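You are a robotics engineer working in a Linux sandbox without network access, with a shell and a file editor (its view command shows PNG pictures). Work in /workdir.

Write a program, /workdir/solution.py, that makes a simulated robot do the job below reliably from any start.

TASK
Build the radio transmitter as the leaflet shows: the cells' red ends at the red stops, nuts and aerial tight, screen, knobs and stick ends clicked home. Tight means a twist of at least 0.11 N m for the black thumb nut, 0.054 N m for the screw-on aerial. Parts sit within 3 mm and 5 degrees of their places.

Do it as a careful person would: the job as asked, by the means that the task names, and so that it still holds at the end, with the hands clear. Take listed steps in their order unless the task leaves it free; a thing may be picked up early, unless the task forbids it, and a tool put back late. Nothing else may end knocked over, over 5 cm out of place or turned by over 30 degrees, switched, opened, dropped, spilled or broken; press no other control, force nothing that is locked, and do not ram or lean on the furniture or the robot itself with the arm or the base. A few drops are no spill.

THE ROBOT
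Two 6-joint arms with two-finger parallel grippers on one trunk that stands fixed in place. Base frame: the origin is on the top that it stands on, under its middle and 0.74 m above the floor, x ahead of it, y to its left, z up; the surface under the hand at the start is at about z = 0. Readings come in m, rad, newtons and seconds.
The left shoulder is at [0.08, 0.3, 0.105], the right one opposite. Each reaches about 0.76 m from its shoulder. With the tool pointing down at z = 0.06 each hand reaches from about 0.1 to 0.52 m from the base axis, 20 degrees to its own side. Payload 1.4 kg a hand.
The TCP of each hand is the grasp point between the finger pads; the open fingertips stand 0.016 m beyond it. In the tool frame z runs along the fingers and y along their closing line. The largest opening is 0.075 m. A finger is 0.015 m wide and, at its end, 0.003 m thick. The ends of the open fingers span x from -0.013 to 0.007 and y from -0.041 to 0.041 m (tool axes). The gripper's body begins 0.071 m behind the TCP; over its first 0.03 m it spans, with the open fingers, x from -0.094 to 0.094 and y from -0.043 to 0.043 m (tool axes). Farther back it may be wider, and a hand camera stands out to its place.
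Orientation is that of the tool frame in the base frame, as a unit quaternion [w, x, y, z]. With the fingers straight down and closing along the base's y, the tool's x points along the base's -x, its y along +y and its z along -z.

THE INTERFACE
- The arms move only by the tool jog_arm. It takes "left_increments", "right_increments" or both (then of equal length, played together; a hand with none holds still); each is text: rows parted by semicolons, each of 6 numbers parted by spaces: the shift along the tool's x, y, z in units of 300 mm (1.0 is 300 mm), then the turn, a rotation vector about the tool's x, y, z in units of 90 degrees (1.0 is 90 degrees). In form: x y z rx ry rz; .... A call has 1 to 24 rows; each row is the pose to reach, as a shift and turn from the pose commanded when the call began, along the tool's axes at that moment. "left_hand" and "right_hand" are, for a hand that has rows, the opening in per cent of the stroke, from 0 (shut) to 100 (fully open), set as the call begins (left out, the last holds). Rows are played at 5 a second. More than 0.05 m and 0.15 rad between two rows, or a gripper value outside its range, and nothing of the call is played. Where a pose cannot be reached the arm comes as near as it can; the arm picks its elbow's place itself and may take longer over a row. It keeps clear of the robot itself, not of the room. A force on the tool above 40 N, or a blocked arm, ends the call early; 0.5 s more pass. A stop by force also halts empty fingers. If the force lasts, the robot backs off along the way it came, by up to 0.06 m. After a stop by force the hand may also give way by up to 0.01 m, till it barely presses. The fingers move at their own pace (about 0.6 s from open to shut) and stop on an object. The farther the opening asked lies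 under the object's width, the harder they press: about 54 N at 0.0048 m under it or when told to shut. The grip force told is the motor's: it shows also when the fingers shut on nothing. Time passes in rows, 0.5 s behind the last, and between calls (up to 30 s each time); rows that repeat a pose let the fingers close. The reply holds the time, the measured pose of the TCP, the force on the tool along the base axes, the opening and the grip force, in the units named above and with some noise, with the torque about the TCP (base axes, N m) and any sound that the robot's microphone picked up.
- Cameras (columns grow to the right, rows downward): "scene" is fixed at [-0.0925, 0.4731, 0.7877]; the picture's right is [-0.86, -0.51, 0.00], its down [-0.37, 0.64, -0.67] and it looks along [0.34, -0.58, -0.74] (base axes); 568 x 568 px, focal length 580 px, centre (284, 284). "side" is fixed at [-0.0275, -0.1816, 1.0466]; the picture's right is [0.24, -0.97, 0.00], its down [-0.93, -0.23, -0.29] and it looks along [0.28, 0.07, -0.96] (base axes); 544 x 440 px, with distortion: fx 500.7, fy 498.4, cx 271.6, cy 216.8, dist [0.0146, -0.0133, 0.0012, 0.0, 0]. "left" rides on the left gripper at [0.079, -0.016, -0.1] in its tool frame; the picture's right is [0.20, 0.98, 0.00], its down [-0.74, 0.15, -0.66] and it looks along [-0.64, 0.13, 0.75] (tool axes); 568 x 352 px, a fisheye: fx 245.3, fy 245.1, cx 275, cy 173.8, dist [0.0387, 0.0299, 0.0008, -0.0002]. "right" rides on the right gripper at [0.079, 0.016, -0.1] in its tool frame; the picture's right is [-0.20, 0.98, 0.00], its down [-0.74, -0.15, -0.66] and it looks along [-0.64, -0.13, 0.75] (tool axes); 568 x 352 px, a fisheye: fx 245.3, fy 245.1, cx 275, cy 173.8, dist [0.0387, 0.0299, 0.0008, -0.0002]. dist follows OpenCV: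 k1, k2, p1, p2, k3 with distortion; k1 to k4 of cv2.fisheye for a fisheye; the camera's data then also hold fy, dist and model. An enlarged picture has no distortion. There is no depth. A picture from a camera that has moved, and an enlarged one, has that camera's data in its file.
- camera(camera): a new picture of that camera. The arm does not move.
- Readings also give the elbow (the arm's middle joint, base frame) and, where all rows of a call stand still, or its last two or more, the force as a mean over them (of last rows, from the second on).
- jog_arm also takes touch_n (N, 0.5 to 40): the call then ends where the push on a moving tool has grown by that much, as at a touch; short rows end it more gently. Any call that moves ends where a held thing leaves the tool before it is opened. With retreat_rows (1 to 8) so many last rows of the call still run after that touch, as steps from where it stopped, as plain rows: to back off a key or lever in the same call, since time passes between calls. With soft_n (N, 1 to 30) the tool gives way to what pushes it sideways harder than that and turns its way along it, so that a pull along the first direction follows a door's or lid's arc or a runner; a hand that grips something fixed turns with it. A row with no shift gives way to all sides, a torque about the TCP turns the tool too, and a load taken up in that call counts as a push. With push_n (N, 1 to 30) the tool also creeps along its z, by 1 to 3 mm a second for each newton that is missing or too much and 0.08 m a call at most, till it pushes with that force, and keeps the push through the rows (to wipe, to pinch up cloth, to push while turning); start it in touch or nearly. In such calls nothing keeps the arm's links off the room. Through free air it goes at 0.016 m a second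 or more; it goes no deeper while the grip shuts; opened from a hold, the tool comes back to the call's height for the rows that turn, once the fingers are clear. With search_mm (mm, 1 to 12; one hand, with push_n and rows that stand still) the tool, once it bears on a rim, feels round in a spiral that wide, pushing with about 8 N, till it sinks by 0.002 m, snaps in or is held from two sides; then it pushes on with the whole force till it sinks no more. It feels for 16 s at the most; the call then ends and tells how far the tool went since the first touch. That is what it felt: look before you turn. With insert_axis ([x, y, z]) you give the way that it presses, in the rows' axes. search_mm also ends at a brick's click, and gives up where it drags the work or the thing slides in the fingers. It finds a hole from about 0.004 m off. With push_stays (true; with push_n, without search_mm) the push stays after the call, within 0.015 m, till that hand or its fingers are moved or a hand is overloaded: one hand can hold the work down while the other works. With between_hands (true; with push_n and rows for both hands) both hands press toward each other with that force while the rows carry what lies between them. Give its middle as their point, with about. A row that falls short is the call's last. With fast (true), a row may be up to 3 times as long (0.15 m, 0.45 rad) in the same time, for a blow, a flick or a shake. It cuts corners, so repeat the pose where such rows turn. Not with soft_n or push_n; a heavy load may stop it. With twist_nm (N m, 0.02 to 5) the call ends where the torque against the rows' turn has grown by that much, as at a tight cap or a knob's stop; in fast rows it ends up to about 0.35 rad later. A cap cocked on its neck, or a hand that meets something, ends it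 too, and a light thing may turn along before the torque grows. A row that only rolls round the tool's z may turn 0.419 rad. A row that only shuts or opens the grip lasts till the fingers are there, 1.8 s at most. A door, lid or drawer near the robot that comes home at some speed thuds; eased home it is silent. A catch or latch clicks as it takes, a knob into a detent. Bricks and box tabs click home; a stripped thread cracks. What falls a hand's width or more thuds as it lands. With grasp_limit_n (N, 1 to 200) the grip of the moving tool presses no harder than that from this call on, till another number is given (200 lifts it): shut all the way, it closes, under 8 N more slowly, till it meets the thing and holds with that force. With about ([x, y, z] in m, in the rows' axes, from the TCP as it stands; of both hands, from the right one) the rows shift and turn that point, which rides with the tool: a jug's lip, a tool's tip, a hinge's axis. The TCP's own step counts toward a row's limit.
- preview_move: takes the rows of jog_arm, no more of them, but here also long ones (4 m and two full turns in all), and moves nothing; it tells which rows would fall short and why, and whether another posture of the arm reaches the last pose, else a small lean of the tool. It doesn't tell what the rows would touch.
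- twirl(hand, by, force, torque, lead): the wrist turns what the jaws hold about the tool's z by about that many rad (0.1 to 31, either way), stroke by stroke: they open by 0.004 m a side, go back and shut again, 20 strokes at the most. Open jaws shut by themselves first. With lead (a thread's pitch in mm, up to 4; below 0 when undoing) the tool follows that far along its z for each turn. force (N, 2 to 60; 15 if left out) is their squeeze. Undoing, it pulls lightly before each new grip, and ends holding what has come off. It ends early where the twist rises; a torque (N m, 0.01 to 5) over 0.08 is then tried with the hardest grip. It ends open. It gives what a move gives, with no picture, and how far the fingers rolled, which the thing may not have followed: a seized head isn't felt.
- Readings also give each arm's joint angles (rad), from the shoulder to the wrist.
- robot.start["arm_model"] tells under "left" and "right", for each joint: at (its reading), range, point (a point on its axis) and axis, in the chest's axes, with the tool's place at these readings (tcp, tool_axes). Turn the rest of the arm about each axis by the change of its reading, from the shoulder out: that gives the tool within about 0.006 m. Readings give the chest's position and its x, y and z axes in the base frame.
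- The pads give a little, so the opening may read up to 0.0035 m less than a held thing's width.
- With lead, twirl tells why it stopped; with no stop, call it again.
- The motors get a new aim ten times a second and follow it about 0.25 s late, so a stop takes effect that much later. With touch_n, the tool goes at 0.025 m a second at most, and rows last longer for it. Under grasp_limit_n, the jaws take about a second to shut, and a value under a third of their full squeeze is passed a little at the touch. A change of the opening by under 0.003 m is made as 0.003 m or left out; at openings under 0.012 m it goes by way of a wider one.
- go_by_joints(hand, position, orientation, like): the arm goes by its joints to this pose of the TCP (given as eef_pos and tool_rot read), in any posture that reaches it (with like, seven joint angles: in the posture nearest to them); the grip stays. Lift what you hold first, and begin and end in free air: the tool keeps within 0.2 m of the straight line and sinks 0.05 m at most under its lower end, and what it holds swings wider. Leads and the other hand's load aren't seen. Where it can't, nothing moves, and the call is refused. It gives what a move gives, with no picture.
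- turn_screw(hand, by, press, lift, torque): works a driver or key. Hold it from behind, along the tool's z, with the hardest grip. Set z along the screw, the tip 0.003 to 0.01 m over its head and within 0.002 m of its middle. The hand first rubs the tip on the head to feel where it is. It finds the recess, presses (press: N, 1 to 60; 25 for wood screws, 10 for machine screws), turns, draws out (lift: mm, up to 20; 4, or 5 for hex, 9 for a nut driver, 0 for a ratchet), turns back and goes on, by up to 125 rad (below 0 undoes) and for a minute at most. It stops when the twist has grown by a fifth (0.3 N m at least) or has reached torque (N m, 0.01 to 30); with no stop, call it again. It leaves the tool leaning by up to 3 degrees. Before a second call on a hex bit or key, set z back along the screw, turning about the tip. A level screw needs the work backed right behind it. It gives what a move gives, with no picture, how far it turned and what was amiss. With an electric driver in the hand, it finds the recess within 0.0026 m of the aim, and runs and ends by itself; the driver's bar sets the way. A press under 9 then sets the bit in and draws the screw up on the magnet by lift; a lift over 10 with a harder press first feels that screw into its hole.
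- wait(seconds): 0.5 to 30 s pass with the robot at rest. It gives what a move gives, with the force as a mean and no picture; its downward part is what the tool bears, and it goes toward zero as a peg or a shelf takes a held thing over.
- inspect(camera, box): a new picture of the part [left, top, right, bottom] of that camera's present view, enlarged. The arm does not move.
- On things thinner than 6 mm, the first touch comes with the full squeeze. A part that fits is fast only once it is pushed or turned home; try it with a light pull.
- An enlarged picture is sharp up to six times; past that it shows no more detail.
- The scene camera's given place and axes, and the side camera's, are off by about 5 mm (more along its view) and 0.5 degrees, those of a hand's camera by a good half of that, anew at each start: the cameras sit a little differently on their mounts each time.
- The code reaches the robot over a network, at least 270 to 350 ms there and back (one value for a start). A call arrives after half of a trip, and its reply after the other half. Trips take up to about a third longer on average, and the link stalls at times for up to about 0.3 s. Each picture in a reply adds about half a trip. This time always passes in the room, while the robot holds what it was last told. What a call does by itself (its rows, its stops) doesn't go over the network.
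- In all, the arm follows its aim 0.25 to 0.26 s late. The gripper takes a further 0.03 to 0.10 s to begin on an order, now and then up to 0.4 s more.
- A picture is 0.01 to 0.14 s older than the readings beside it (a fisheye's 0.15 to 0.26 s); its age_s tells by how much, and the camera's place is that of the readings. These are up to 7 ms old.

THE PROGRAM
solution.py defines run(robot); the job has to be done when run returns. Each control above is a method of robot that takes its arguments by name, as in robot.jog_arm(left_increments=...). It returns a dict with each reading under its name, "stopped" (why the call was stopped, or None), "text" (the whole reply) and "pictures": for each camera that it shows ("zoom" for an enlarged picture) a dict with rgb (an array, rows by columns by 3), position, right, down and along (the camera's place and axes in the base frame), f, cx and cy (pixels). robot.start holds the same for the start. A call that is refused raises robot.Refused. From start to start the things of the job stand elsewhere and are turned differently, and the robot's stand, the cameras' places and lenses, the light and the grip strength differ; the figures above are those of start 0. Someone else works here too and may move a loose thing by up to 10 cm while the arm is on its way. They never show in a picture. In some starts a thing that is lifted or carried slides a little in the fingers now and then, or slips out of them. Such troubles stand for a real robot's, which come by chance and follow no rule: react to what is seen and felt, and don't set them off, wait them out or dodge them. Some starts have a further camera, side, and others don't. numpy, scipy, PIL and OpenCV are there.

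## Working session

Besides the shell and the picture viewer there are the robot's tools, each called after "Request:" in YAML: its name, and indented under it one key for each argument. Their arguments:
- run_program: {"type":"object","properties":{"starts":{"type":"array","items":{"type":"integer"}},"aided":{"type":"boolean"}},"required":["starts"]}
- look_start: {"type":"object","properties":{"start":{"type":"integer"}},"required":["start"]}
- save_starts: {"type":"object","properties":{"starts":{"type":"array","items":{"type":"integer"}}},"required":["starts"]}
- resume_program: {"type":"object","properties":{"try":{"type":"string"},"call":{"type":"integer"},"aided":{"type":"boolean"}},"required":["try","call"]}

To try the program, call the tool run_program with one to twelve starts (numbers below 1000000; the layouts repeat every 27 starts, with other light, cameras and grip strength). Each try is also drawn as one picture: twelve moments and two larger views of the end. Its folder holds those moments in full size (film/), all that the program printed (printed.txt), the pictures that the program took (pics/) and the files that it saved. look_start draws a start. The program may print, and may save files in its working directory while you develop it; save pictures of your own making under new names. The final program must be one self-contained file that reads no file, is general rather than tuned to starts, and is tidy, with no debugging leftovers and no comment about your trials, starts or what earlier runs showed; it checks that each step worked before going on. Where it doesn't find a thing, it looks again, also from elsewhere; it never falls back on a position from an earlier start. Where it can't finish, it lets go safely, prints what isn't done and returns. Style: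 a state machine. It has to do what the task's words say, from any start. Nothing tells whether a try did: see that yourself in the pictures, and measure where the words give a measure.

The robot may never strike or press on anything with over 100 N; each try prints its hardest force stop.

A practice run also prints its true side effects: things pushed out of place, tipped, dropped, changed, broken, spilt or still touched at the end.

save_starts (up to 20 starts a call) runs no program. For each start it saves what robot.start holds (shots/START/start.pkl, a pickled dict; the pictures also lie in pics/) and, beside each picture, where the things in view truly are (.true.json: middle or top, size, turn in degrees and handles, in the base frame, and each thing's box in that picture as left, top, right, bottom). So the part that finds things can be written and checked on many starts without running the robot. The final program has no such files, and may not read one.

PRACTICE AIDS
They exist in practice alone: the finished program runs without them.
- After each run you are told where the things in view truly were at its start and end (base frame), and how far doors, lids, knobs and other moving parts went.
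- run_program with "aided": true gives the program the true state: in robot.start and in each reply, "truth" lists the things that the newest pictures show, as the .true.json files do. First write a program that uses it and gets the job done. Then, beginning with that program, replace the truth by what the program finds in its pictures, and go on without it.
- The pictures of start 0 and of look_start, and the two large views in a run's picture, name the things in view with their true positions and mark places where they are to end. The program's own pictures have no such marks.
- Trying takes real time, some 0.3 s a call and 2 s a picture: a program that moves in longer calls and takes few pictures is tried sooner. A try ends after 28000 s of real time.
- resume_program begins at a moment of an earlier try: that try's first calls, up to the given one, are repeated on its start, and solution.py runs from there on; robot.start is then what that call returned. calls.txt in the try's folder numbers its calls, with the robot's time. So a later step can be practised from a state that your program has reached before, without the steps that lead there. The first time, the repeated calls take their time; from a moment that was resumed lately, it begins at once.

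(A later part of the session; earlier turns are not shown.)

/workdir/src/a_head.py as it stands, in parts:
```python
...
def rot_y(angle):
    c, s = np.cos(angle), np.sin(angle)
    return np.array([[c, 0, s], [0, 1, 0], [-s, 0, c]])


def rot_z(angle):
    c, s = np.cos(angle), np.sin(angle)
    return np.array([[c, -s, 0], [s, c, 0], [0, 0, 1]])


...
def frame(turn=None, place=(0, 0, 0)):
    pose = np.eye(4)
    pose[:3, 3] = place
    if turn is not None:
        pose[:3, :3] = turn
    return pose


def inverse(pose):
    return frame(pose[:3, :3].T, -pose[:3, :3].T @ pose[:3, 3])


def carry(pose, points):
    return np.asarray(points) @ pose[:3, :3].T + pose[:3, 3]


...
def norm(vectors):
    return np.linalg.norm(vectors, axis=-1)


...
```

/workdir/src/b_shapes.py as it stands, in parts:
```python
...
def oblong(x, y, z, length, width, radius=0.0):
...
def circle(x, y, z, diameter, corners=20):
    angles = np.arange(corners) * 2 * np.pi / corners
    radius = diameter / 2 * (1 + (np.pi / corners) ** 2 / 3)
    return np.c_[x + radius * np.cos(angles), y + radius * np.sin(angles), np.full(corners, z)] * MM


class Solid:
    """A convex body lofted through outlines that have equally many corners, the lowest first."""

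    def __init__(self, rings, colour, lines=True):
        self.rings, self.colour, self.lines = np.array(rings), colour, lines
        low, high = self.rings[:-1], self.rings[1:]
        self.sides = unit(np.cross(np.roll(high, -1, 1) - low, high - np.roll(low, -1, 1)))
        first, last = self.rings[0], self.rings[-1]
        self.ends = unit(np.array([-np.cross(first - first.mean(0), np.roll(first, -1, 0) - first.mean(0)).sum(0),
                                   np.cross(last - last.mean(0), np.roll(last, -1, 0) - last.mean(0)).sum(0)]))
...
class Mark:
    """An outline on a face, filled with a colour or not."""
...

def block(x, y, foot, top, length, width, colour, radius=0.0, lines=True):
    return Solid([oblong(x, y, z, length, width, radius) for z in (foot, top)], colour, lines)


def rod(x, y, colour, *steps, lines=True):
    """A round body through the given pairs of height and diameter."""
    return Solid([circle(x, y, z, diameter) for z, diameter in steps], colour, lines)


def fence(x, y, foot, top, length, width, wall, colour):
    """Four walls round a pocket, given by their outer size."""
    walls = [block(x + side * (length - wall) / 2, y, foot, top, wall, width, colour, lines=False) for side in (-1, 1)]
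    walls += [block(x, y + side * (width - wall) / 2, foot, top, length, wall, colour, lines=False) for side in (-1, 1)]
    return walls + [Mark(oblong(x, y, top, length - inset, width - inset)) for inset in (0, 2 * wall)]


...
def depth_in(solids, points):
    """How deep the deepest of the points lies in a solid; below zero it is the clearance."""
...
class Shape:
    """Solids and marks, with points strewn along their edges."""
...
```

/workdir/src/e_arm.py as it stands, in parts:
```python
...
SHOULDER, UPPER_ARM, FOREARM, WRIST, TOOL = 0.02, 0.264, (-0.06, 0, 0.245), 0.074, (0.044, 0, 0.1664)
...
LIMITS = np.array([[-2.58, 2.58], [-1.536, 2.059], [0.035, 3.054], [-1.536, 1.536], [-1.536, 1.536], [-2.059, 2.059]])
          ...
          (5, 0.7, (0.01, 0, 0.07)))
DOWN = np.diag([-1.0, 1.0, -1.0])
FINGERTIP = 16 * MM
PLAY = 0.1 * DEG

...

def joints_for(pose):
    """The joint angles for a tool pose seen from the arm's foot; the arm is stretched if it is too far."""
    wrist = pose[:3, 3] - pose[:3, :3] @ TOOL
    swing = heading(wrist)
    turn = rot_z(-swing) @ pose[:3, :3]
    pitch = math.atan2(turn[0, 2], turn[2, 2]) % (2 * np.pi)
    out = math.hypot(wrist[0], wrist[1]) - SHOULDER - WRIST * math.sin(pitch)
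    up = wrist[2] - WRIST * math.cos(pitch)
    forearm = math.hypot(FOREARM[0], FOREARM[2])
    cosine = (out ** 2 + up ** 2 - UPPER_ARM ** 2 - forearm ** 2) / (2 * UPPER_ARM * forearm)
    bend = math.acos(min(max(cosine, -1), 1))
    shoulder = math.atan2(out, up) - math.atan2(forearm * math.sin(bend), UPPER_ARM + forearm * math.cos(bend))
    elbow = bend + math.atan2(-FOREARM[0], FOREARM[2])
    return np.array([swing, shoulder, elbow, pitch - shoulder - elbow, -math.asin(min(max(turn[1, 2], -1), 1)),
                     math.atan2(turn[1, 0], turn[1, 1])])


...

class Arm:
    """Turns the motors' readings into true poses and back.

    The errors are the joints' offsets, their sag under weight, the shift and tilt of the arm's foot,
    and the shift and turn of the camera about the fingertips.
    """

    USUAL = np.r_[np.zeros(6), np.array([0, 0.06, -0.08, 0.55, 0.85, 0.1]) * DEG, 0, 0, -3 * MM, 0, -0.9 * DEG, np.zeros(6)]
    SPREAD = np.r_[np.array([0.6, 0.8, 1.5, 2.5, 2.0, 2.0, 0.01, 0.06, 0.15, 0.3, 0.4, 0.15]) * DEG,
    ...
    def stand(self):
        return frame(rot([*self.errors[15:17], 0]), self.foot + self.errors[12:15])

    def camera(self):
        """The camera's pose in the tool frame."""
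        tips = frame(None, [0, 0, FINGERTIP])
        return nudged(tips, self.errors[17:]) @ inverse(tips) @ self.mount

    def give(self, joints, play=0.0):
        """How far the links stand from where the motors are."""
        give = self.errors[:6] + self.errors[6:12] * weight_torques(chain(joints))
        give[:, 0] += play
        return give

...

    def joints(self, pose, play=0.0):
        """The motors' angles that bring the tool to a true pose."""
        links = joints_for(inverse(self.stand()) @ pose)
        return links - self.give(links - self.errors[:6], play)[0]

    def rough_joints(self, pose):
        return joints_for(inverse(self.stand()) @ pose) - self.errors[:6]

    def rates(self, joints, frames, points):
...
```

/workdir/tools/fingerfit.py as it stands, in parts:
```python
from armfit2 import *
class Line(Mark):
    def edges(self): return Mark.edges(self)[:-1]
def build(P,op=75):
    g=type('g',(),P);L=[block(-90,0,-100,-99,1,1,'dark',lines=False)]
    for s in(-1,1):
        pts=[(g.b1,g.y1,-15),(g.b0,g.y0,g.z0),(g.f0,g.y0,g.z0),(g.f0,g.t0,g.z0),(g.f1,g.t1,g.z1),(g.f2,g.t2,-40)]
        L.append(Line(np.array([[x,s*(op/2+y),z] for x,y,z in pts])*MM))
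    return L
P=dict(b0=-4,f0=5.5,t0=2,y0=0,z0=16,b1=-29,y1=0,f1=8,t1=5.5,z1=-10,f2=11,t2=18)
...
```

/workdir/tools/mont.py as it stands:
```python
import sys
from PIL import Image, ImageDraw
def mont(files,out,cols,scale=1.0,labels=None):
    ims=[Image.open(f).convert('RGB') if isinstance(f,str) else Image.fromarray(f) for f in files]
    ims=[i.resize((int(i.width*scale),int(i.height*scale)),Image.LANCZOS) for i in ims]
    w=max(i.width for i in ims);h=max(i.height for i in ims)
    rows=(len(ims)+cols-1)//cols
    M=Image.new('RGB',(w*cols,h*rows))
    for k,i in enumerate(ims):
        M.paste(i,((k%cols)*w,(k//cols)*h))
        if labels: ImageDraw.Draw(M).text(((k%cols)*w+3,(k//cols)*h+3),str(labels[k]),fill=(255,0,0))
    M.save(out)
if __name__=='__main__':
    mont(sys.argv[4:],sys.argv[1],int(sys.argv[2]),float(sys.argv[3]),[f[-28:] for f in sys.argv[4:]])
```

View /workdir/view/a.png

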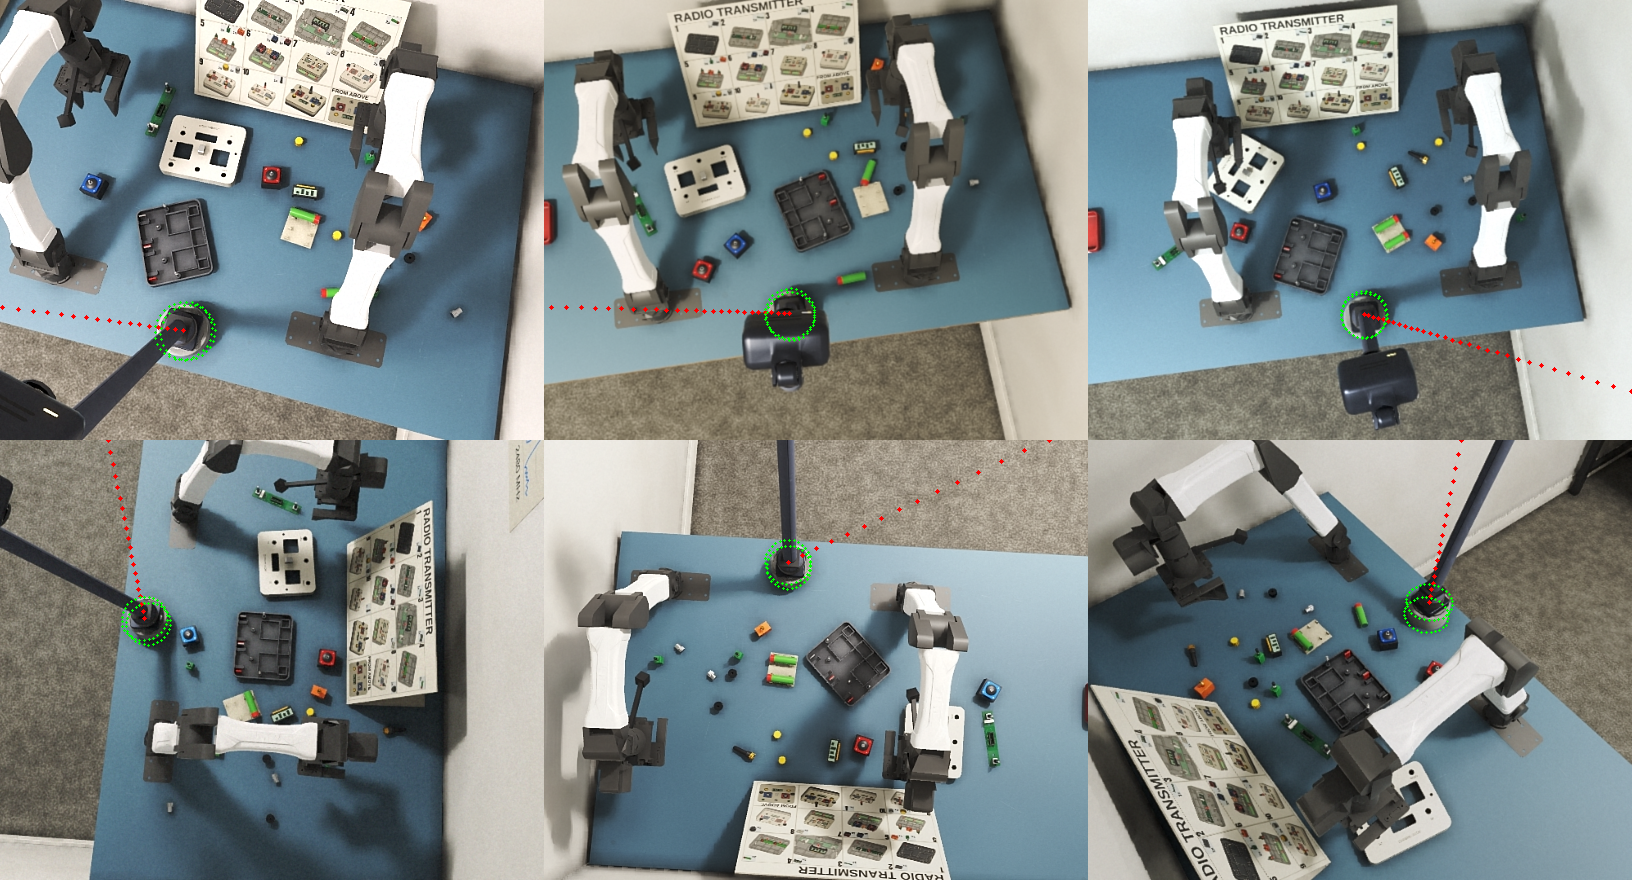

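```bash
cd /workdir
python - <<'E'
import re
s=open('/workdir/src/e_arm.py').read()
a=s.index('def joints_for');b=s.index('class Arm:')
s=s[:a]+'''def joints_for(poses):
    """The joint angles for tool poses seen from the arm's foot; the arm is stretched where one is too far."""
    x, y, z = np.moveaxis(poses[..., :3, 3] - poses[..., :3, :3] @ TOOL, -1, 0)
    swing = np.arctan2(y, x)
    cos, sin = np.cos(swing)[..., None], np.sin(swing)[..., None]
    ahead, aside = cos * poses[..., 0, :3] + sin * poses[..., 1, :3], cos * poses[..., 1, :3] - sin * poses[..., 0, :3]
    pitch = np.arctan2(ahead[..., 2], poses[..., 2, 2]) % (2 * np.pi)
    out, up = np.hypot(x, y) - SHOULDER - WRIST * np.sin(pitch), z - WRIST * np.cos(pitch)
    forearm = math.hypot(FOREARM[0], FOREARM[2])
    bend = np.arccos(np.clip((out ** 2 + up ** 2 - UPPER_ARM ** 2 - forearm ** 2) / (2 * UPPER_ARM * forearm), -1, 1))
    shoulder = np.arctan2(out, up) - np.arctan2(forearm * np.sin(bend), UPPER_ARM + forearm * np.cos(bend))
    elbow = bend + math.atan2(-FOREARM[0], FOREARM[2])
    return np.stack([swing, shoulder, elbow, pitch - shoulder - elbow, -np.arcsin(np.clip(aside[..., 2], -1, 1)),
                     np.arctan2(aside[..., 0], aside[..., 1])], -1)


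def joint_room(joints):
    """How far, in rad, the arm is from a joint's stop or from being stretched."""
    return np.minimum(np.minimum(joints - LIMITS[:, 0], LIMITS[:, 1] - joints).min(-1), (joints[..., 2] - 0.45) / 2)


'''+s[b:]
s=s.replace('''    def joints(self, pose, play=0.0):
        """The motors' angles that bring the tool to a true pose."""
        links = joints_for(inverse(self.stand()) @ pose)
        return links - self.give(links - self.errors[:6], play)[0]

    def rough_joints(self, pose):
        return joints_for(inverse(self.stand()) @ pose) - self.errors[:6]
''','''    def joints(self, poses, play=0.0):
        """The motors' angles that bring the tool to true poses."""
        links = joints_for(inverse(self.stand()) @ poses)
        return links - self.give(links - self.give(links), play).reshape(links.shape)
''').replace('links - self.give(links - self.give(links), play).reshape(links.shape)','links - self.give(links - self.give(links), play).reshape(links.shape)')
s=s.replace("FINGERTIP = 16 * MM\n","").replace("DOWN = np.diag([-1.0, 1.0, -1.0])\n","")
open('/workdir/src/e_arm.py','w').write(s)
s=open('/workdir/src/b_shapes.py').read()
s=s.replace('''class Solid:
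''','''def strewn(outline, pitch):
    """Points along a closed outline, at most pitch mm apart."""
    return np.vstack([np.linspace(start, end, int(norm(end - start) / (pitch * MM)) + 1, endpoint=False)
                      for start, end in zip(outline, np.roll(outline, -1, 0))])


class Solid:
''',1)
s=s.replace('''def block(x''','''class Line(Mark):
    """An outline that is not closed."""

    def edges(self):
        return super().edges()[:-1]


def block(x''',1)
open('/workdir/src/b_shapes.py','w').write(s)
E
cat > src/c_parts.py <<'E'


# ---------------------------------------------------------------- the gripper (tool frame)

DOWN = np.diag([-1.0, 1.0, -1.0])
FINGERTIP = 16 * MM
STROKE = 75 * MM
FINGER_LEVELS, FINGER_BACK, FINGER_FRONT, FINGER_THICKNESS = np.array([
    [-63, -91, 9.0, 23.0], [-51, -91, 8.4, 22.0], [-48, -70, 8.2, 21.0], [-41, -55, 7.8, 18.0], [-30, -42, 7.4, 13.8],
    [-15, -29.7, 6.9, 8.0], [16, -5.75, 5.85, 2.8]]).T


def finger_ring(z, side):
    back, front, thickness = (np.interp(z, FINGER_LEVELS, row) for row in (FINGER_BACK, FINGER_FRONT, FINGER_THICKNESS))
    return oblong((back + front) / 2, side * thickness / 2, z, front - back, thickness)


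def finger_outline(side):
    """The rim of an open finger as the hand's camera sees it."""
    rim = np.array([[-29.74, 0, -15], [-5.74, 0, 16], [5.85, 0, 16], [5.85, 2.82, 16], [6.8, 7.07, -12.12], [7.73, 17.64, -40]])
    return Line((rim * MM + [0, STROKE / 2, 0]) * [1, side, 1])


class Cloud:
    """Points on the gripper; those on the fingers move with the opening."""

    def __init__(self, levels, pitch, fixed=()):
        fingers = [np.vstack([strewn(finger_ring(z, side), pitch) for z in levels]) for side in (-1, 1)]
        self.points = np.vstack(fingers + list(fixed))
        self.sides = np.zeros_like(self.points)
        self.sides[:2 * len(fingers[0]), 1] = np.repeat([-0.5, 0.5], len(fingers[0]))

    def at(self, opening):
        return self.points + self.sides * opening


FINGER_SOLIDS = {side: [Solid([finger_ring(low, side), finger_ring(high, side)], "dark")
                        for low, high in zip(FINGER_LEVELS, FINGER_LEVELS[1:])] for side in (-1, 1)}
FINGER_ENDS = Cloud(np.arange(16, -31, -2), 2.5)
HAND_BODY = Cloud([-30, -36, -42, -48, -51, -63], 9, [
    strewn(oblong(-44, 0, -68, 78, 90), 9), strewn(oblong(-52, 0, -112, 88, 58), 9), circle(-44, 0, -140, 60),
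    strewn(oblong(30, 0, -112, 95, 36), 9), strewn(oblong(87, 0, -93, 1, 56), 9), strewn(oblong(100, 0, -108, 1, 56), 9)])
HAND_ROUGH = Cloud([16, 6, -4, -15, -24], 9, [])


# ---------------------------------------------------------------- the parts (z up from their feet)

def casing(top, length, width, colour):
    return Solid([oblong(0, 0, 0, length, width), oblong(0, 0, top - 0.6, length, width),
                  oblong(0, 0, top, length - 1.2, width - 1.2)], colour)


def back_shell():
    pieces = [block(0, 0, 0, 3, 170, 140, "dark", 14, lines=False), Mark(oblong(0, 0, 0, 170, 140, 14)),
              Mark(oblong(0, 0, 17, 170, 140, 14)), Mark(oblong(0, 0, 17, 164, 134, 11))]
    outer, inner = oblong(0, 0, 0, 170, 140, 14), oblong(0, 0, 0, 164, 134, 11)
    for first in range(0, len(outer)):
        second = (first + 1) % len(outer)
        ring = np.array([outer[first], outer[second], inner[second], inner[first]])
        pieces.append(Solid([ring, ring + 17 * MM * UP], "dark", lines=False))
    pieces += fence(0, 52, 3, 14, 41.2, 29.2, 2.2, "dark")
    for side, pin in ((-1, -40), (1, 34)):
        pieces += fence(side * 42, 14, 3, 12, 49.2, 49.2, 2.2, "dark") + fence(side * 60, 52, 3, 15, 23.2, 23.2, 2.2, "dark")
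        pieces += [rod(side * 74.5, -3, "dark", (3, 10), (17, 10)), rod(side * 74.5, -3, "dark", (17, 5), (48.5, 5), (52, 2.9)),
                   rod(pin, -28, "dark", (3, 12.6), (12.5, 12.6)), rod(pin, -28, "dark", (12.5, 4.1), (17, 4.1), (19.3, 2.4))]
        for end in (-1, 1):
            x = side * 35.5 + end * 22
            pieces += [block(x, -55.3, 3, 9.7, 8, 18.8, "dark"), block(x, -66, 3, 19, 8, 2.6, "dark"),
                       block(x, -44.6, 3, 19, 8, 2.6, "dark"),
                       block(side * 35.5 + end * 34.3, -55.3, 3, 22.7, 2.5, 14, "red" if end > 0 else "silver")]
    return pieces


def face_shell():
    pieces = [block(0, 0, 0, 22.8, 170, 140, "white", 14), block(0, 6, 22.8, 37.6, 12.1, 19.7, "white"),
              Mark(circle(0, 50.8, 22.8, 11.3), "dark"), Mark(oblong(0, -28, 22.8, 49.3, 18.1, 2.9), "dark")]
    for side in (-1, 1):
        pieces += [Mark(oblong(side * 42, 14, 22.8, 38.1, 38.1, 2.8), "dark"), Mark(circle(side * 60, 51.8, 22.8, 10.9), "dark"),
                   Mark(circle(side * 74.5, -3, 22.8, 5.8), "dark"), Mark(circle(side * 54, -28, 22.8, 11.1), "dark")]
    return pieces


def board():
    pieces = [block(0, 0, 0, 2, 134, 26, "green", 2.2), block(41.9, 0, 2, 7.6, 7, 22, "white"),
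              Mark(circle(-40, 0, 2, 5.56)), Mark(circle(34, 0, 2, 5.56)), Mark(oblong(0, 0, 2, 30, 11), "dark", lines=False)]
    for x in (-54, 54):
        pieces += [block(x, 0, 2, 10.3, 12.7, 12.7, "silver"), rod(x, 0, "dark", (10.3, 8.1), (26.2, 8.1)),
                   rod(x, 0, "silver", (26.2, 5.85), (36.4, 5.85), (38, 3.75))]
    return pieces + fence(0, 0, 2, 10, 31.1, 12.15, 2, "dark")


def screen():
    return [Solid([oblong(0, 0, 10, 55.8, 22.4), oblong(0, 0, 19.2, 55.8, 22.4), oblong(0, 0, 20, 54.2, 20.8)], "dark"),
            block(-25.1, 0, 0, 10, 4.8, 20.2, "dark"), block(25.1, 0, 0, 10, 4.8, 20.2, "dark"),
            block(0, 11.7, 12, 20, 40, 2.5, "orange"), Mark(oblong(0, -1.2, 20, 50, 15.2), "white")] + [
        Mark(oblong(x, -7.2 + height / 2, 20, 6, height), "dark")
        for x, height in ((-15.9, 5.7), (-5.5, 11.7), (5.0, 8.5), (15.5, 11.7))]


def cell():
    return [rod(0, 0, "green", (-32.25, 18), (22.1, 18)), rod(0, 0, "red", (22.1, 18), (32.25, 18)),
            Mark(circle(0, 0, 32.25, 7.5), "silver"), Mark(circle(0, 0, -32.25, 13.7), "silver")]


def toggle():
    return [casing(27.1, 16, 16, "green"), rod(0, 0, "silver", (27.1, 8), (36.4, 8)), rod(0, 0, "silver", (36.4, 3.5), (41, 3.5)),
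            rod(0, 0, "dark", (41, 6.55), (49.5, 6.55), (51.5, 3.8))]


def module():
    return [casing(25.2, 34, 22, "orange"), rod(0, 0, "gold", (25.2, 8.9), (35.35, 8.9)),
            rod(0, 0, "gold", (35.35, 6), (42.3, 6), (44.3, 4))]


def gimbal(colour):
    return [casing(28.3, 42, 42, "dark"), block(0, 0, 28.3, 33.25, 35.1, 35.1, colour, 6), Mark(circle(0, 0, 33.25, 26.75)),
            rod(0, 0, "dark", (33.25, 26.75), (36.25, 18.7), (37.25, 8), lines=False), rod(0, 0, "silver", (36.25, 8), (39.8, 8)),
            rod(0, 0, "silver", (39.8, 4), (48.3, 4), (49.5, 2.2))] + [
        Mark(circle(x, y, 33.5, 2.95, 8)) for x in (-13, 13) for y in (-13, 13)]


def nut():
    return [rod(0, 0, "dark", (0, 13.2), (8.5, 13.2)), rod(0, 0, "dark", (8.5, 21.6), (18, 21.6)), Mark(circle(0, 0, 18, 5.6))]


def knob():
    return [rod(0, 0, "yellow", (0, 17.9), (11.4, 17.9)), rod(0, 0, "yellow", (11.4, 16.8), (13.7, 16.8), (14.75, 14.7))]


def stick_end():
    return [rod(0, 0, "silver", (0, 12), (10.45, 12)), rod(0, 0, "silver", (10.45, 13.5), (20.8, 13.5)),
            Mark(circle(0, 0, 0, 5.2), "dark"), Mark(circle(0, 0, 20.8, 1.8, 8))]


def aerial():
    return [rod(0, 0, "gold", (0, 14), (10, 14)), rod(0, 0, "dark", (10, 11.5), (20, 11.5)),
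            rod(0, 0, "dark", (20, 9), (46, 9), (48, 6))]


def cell_tray():
    return [block(0, 0, 0, 3.5, 62, 72, "white")] + [block(x, y + dy, 3.5, 11, 5, 3, "white")
                                                     for x in (-22, 22) for y in (-24, 24) for dy in (-10.5, 10.5)]


class Grip:
    """A way to hold a part: the tool's pose in the part's frame and the width between the pads."""

    def __init__(self, pose, width, lean, cost):
        self.pose, self.width, self.lean, self.cost = pose, width, lean, cost


class Kind:
    """A kind of thing. turns is how often it repeats about its z (0: round); sites are where the pads may go.

    A site is a point, the heading of the closing line, the width there, how far the fingertips reach
    past the point, and the leans of the tool from the part's z, all in mm and degrees.
    """

    def __init__(self, name, pieces, turns, sites=(), stances=((0, 0),), count=1):
        self.name, self.turns, self.count = name, turns, count
        self.shape = Shape(pieces, np.clip(np.ptp(Shape(pieces, 9).corners, axis=0).max() / (70 * MM), 0.5, 1.5))
        self.size = norm(self.shape.high - self.shape.low)
        self.stances = [self.resting(rot_y(pitch * DEG) @ rot_z(roll * DEG)) for pitch, roll in stances]
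        self.grips = [grip for rank, site in enumerate(sites) for grip in self.grips_at(rank, *site)]

    def resting(self, turn):
        """The pose so turned that rests on the table with its middle over the origin."""
        middle = turn @ self.shape.middle
        return frame(turn, [-middle[0], -middle[1], -(self.shape.corners @ turn[2]).min()])

    def spins(self, pose):
        """The poses that the part can't be told from; a lying round part gets its y level."""
        if self.turns:
            angles = np.arange(self.turns) * 2 * np.pi / self.turns
        elif abs(pose[2, 2]) > 0.7:
            angles = np.arange(18) * 20 * DEG
        else:
            angles = math.atan2(pose[2, 1], pose[2, 0]) + np.array([0, np.pi])
        return np.array([pose @ frame(rot_z(angle)) for angle in angles])

    def grips_at(self, rank, point, closing, width, bite, leans):
        for flip, lean in itertools.product((0,) if self.turns % 2 == 0 else (0, 180), leans):
            turn = rot_z((closing + flip - 90) * DEG) @ DOWN @ rot_y(lean * DEG)
            hand = np.vstack([cloud.at((width + 3) * MM) for cloud in (FINGER_ENDS, HAND_BODY)])
            for depth in np.arange(bite, -0.1, -0.5):
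                pose = frame(turn, np.array(point) * MM) @ frame(None, [0, 0, depth * MM - FINGERTIP])
                tools = [spun @ pose for stance in self.stances for spun in self.spins(stance)]
                lowest = [carry(tool, FINGER_ENDS.at(width * MM))[:, 2].min() for tool in tools if tool[2, 2] < -0.6]
                if lowest and min(lowest) > 1.1 * MM and depth_in(self.shape.solids, carry(pose, hand)) < -0.2 * MM:
                    yield Grip(pose, width * MM, lean, 0.15 * rank)
                    break


UPRIGHT = (0, 20, -20, 38, -38)
TURNING = (40, 70, -70, 90, -90, 110, -110, 140, -140, 160, -160, 180)
LYING, ANY_SIDE = ((0, 0), (90, 0), (180, 0)), ((0, 0), (90, 0), (90, 90))
BACK = Kind("back shell", back_shell(), 1, [((0, 4, 8), 0, 40.8, 4, UPRIGHT)])
FACE = Kind("face shell", face_shell(), 1, [((0, 6, 30), 0, 12.1, 5.5, UPRIGHT), ((0, 6, 30), 90, 19.7, 5.5, UPRIGHT)])
BOARD = Kind("board", board(), 1, [((0, 0, 7), 90, 12.15, 4, UPRIGHT), ((0, 0, 7), 0, 31.1, 4, UPRIGHT)])
SCREEN = Kind("screen", screen(), 1, [((0, 0, 15), 90, 24.1, 6, UPRIGHT), ((0, 0, 15), 0, 55.8, 6, UPRIGHT + TURNING)])
CELL = Kind("cell", cell(), 0, [((0, 0, 0), 0, 18, 2.5, (90, -90, 70, -70, 110, -110, 52, -52, 128, -128))], ((90, 0),), 2)
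TOGGLE = Kind("toggle", toggle(), 4, [((0, 0, 20), 0, 16, 5, UPRIGHT + TURNING)], ((0, 0), (90, 0)), 2)
MODULE = Kind("module", module(), 2, [((0, 0, 19), 90, 22, 4, UPRIGHT + TURNING), ((0, 0, 19), 0, 34, 4, UPRIGHT + TURNING)], ANY_SIDE)
RED_GIMBAL, BLUE_GIMBAL = (Kind(colour + " gimbal", gimbal(colour), 4, [((0, 0, 21), 0, 42, 5, UPRIGHT + TURNING)], ((0, 0), (90, 0)))
                           for colour in ("red", "blue"))
NUT = Kind("thumb nut", nut(), 0, [((0, 0, 13.5), 0, 21.8, 5.5, UPRIGHT + TURNING)], LYING, 2)
KNOB = Kind("knob", knob(), 0, [((0, 0, 8), 0, 17.9, 5, UPRIGHT + TURNING)], LYING, 2)
STICK_END = Kind("stick end", stick_end(), 0, [((0, 0, 15.5), 0, 13.5, 5, UPRIGHT + TURNING)], LYING, 2)
AERIAL = Kind("aerial", aerial(), 0, [((0, 0, 6), 0, 14, 3.5, (0, 20, -20)), ((0, 0, 16), 0, 11.5, 4, TURNING)], LYING[:2])
TRAY = Kind("cell tray", cell_tray(), 2)


class Step:
    """A part's seat in the back shell's frame, how high above it the part first meets its guide, and what makes it fast."""

    def __init__(self, kind, place, rise, finish=None, turn=None):
        self.kind, self.seat, self.rise, self.finish = kind, frame(turn, np.array(place) * MM), rise * MM, finish


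STEPS = [Step(BOARD, (0, -28, 12.5), 7), Step(SCREEN, (0, -28, 14.5), 8, "click"),
         *(Step(CELL, (x, -55.3, 18.7), 13, turn=rot_y(90 * DEG)) for x in (-35.5, 35.5)),
         *(Step(TOGGLE, (x, 52, 3), 12) for x in (-60, 60)), Step(MODULE, (0, 52, 3), 11),
         Step(RED_GIMBAL, (-42, 14, 3), 9), Step(BLUE_GIMBAL, (42, 14, 3), 9), Step(FACE, (0, 0, 17), 19),
         *(Step(NUT, (x, -3, 39.8), 12.2, "screw") for x in (-74.5, 74.5)),
         *(Step(KNOB, (x, -28, 40.5), 10, "click") for x in (-54, 54)),
         *(Step(STICK_END, (x, 14, 42.8), 10, "click") for x in (-42, 42)), Step(AERIAL, (0, 52, 38.4), 9, "screw")]
E
export OMP_NUM_THREADS=1 OPENBLAS_NUM_THREADS=1; cat > /tmp/g.py <<'E'
import sys,time; sys.path.insert(0,'/workdir/tools');t0=time.time()
from lib import *
print(time.time()-t0,len(FINGER_ENDS.points),len(HAND_BODY.points),len(HAND_ROUGH.points))
for k in (BACK,FACE,BOARD,SCREEN,CELL,TOGGLE,MODULE,RED_GIMBAL,NUT,KNOB,STICK_END,AERIAL):
    print(k.name,len(k.shape.points),len(k.grips),[(g.lean,round(g.width*1e3),round(carry(g.pose,[0,0,.016])[2]*1e3,1)) for g in k.grips][:12])
E
python /tmp/g.py
```

```text
1.3948981761932373 1536 436 100
back shell 5532 7 [(0, 41, np.float64(4.0)), (-20, 41, np.float64(5.7)), (-38, 41, np.float64(6.8)), (0, 41, np.float64(4.0)), (20, 41, np.float64(5.2)), (-20, 41, np.float64(5.7)), (-38, 41, np.float64(6.8))]
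face shell 1670 20 [(0, 12, np.float64(24.5)), (20, 12, np.float64(25.3)), (-20, 12, np.float64(25.3)), (38, 12, np.float64(26.8)), (-38, 12, np.float64(26.8)), (0, 12, np.float64(24.5)), (20, 12, np.float64(25.3)), (-20, 12, np.float64(25.3)), (38, 12, np.float64(26.8)), (-38, 12, np.float64(26.8)), (0, 20, np.float64(24.5)), (20, 20, np.float64(25.3))]
board 1828 20 [(0, 12, np.float64(3.0)), (20, 12, np.float64(4.2)), (-20, 12, np.float64(4.7)), (38, 12, np.float64(5.8)), (-38, 12, np.float64(5.8)), (0, 12, np.float64(3.0)), (20, 12, np.float64(4.2)), (-20, 12, np.float64(4.7)), (38, 12, np.float64(5.8)), (-38, 12, np.float64(5.8)), (0, 31, np.float64(3.0)), (20, 31, np.float64(4.2))]
screen 1564 22 [(0, 24, np.float64(9.0)), (20, 24, np.float64(9.4)), (-20, 24, np.float64(9.4)), (38, 24, np.float64(10.3)), (-38, 24, np.float64(10.3)), (0, 24, np.float64(9.0)), (20, 24, np.float64(9.4)), (-20, 24, np.float64(9.4)), (38, 24, np.float64(10.3)), (-38, 24, np.float64(10.3)), (0, 56, np.float64(9.0)), (20, 56, np.float64(9.4))]
cell 1700 0 []
toggle 1264 14 [(0, 16, np.float64(15.0)), (20, 16, np.float64(15.3)), (-20, 16, np.float64(15.3)), (38, 16, np.float64(17.2)), (-38, 16, np.float64(17.6)), (40, 16, np.float64(17.3)), (70, 16, np.float64(18.3)), (-70, 16, np.float64(18.3)), (90, 16, np.float64(20.0)), (-90, 16, np.float64(20.0)), (110, 16, np.float64(21.7)), (-110, 16, np.float64(21.7))]
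module 1450 28 [(0, 22, np.float64(15.0)), (20, 22, np.float64(15.2)), (-20, 22, np.float64(15.2)), (38, 22, np.float64(15.8)), (-38, 22, np.float64(15.8)), (40, 22, np.float64(15.9)), (70, 22, np.float64(17.6)), (-70, 22, np.float64(17.6)), (90, 22, np.float64(19.0)), (-90, 22, np.float64(19.0)), (110, 22, np.float64(20.4)), (-110, 22, np.float64(20.4))]
red gimbal 2068 14 [(0, 42, np.float64(16.0)), (20, 42, np.float64(16.3)), (-20, 42, np.float64(16.3)), (38, 42, np.float64(17.1)), (-38, 42, np.float64(17.1)), (40, 42, np.float64(17.2)), (70, 42, np.float64(19.3)), (-70, 42, np.float64(19.3)), (90, 42, np.float64(21.0)), (-90, 42, np.float64(21.0)), (110, 42, np.float64(22.7)), (-110, 42, np.float64(22.7))]
thumb nut 1200 9 [(0, 22, np.float64(8.0)), (20, 22, np.float64(8.3)), (-20, 22, np.float64(8.3)), (38, 22, np.float64(9.2)), (-38, 22, np.float64(9.2)), (40, 22, np.float64(9.3)), (160, 22, np.float64(14.4)), (-160, 22, np.float64(14.9)), (180, 22, np.float64(16.5))]
knob 1160 11 [(0, 18, np.float64(3.0)), (20, 18, np.float64(3.3)), (-20, 18, np.float64(3.3)), (38, 18, np.float64(4.8)), (-38, 18, np.float64(4.8)), (40, 18, np.float64(4.9)), (140, 18, np.float64(9.5)), (-140, 18, np.float64(9.9)), (160, 18, np.float64(11.3)), (-160, 18, np.float64(11.3)), (180, 18, np.float64(13.0))]
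stick end 1208 11 [(0, 14, np.float64(10.5)), (20, 14, np.float64(10.8)), (-20, 14, np.float64(10.8)), (38, 14, np.float64(11.6)), (-38, 14, np.float64(11.6)), (40, 14, np.float64(11.7)), (140, 14, np.float64(15.9)), (-140, 14, np.float64(15.9)), (160, 14, np.float64(17.4)), (-160, 14, np.float64(17.4)), (180, 14, np.float64(19.5))]
aerial 1780 4 [(0, 14, np.float64(2.5)), (20, 14, np.float64(3.2)), (-20, 14, np.float64(3.2)), (40, 12, np.float64(12.9))]
```

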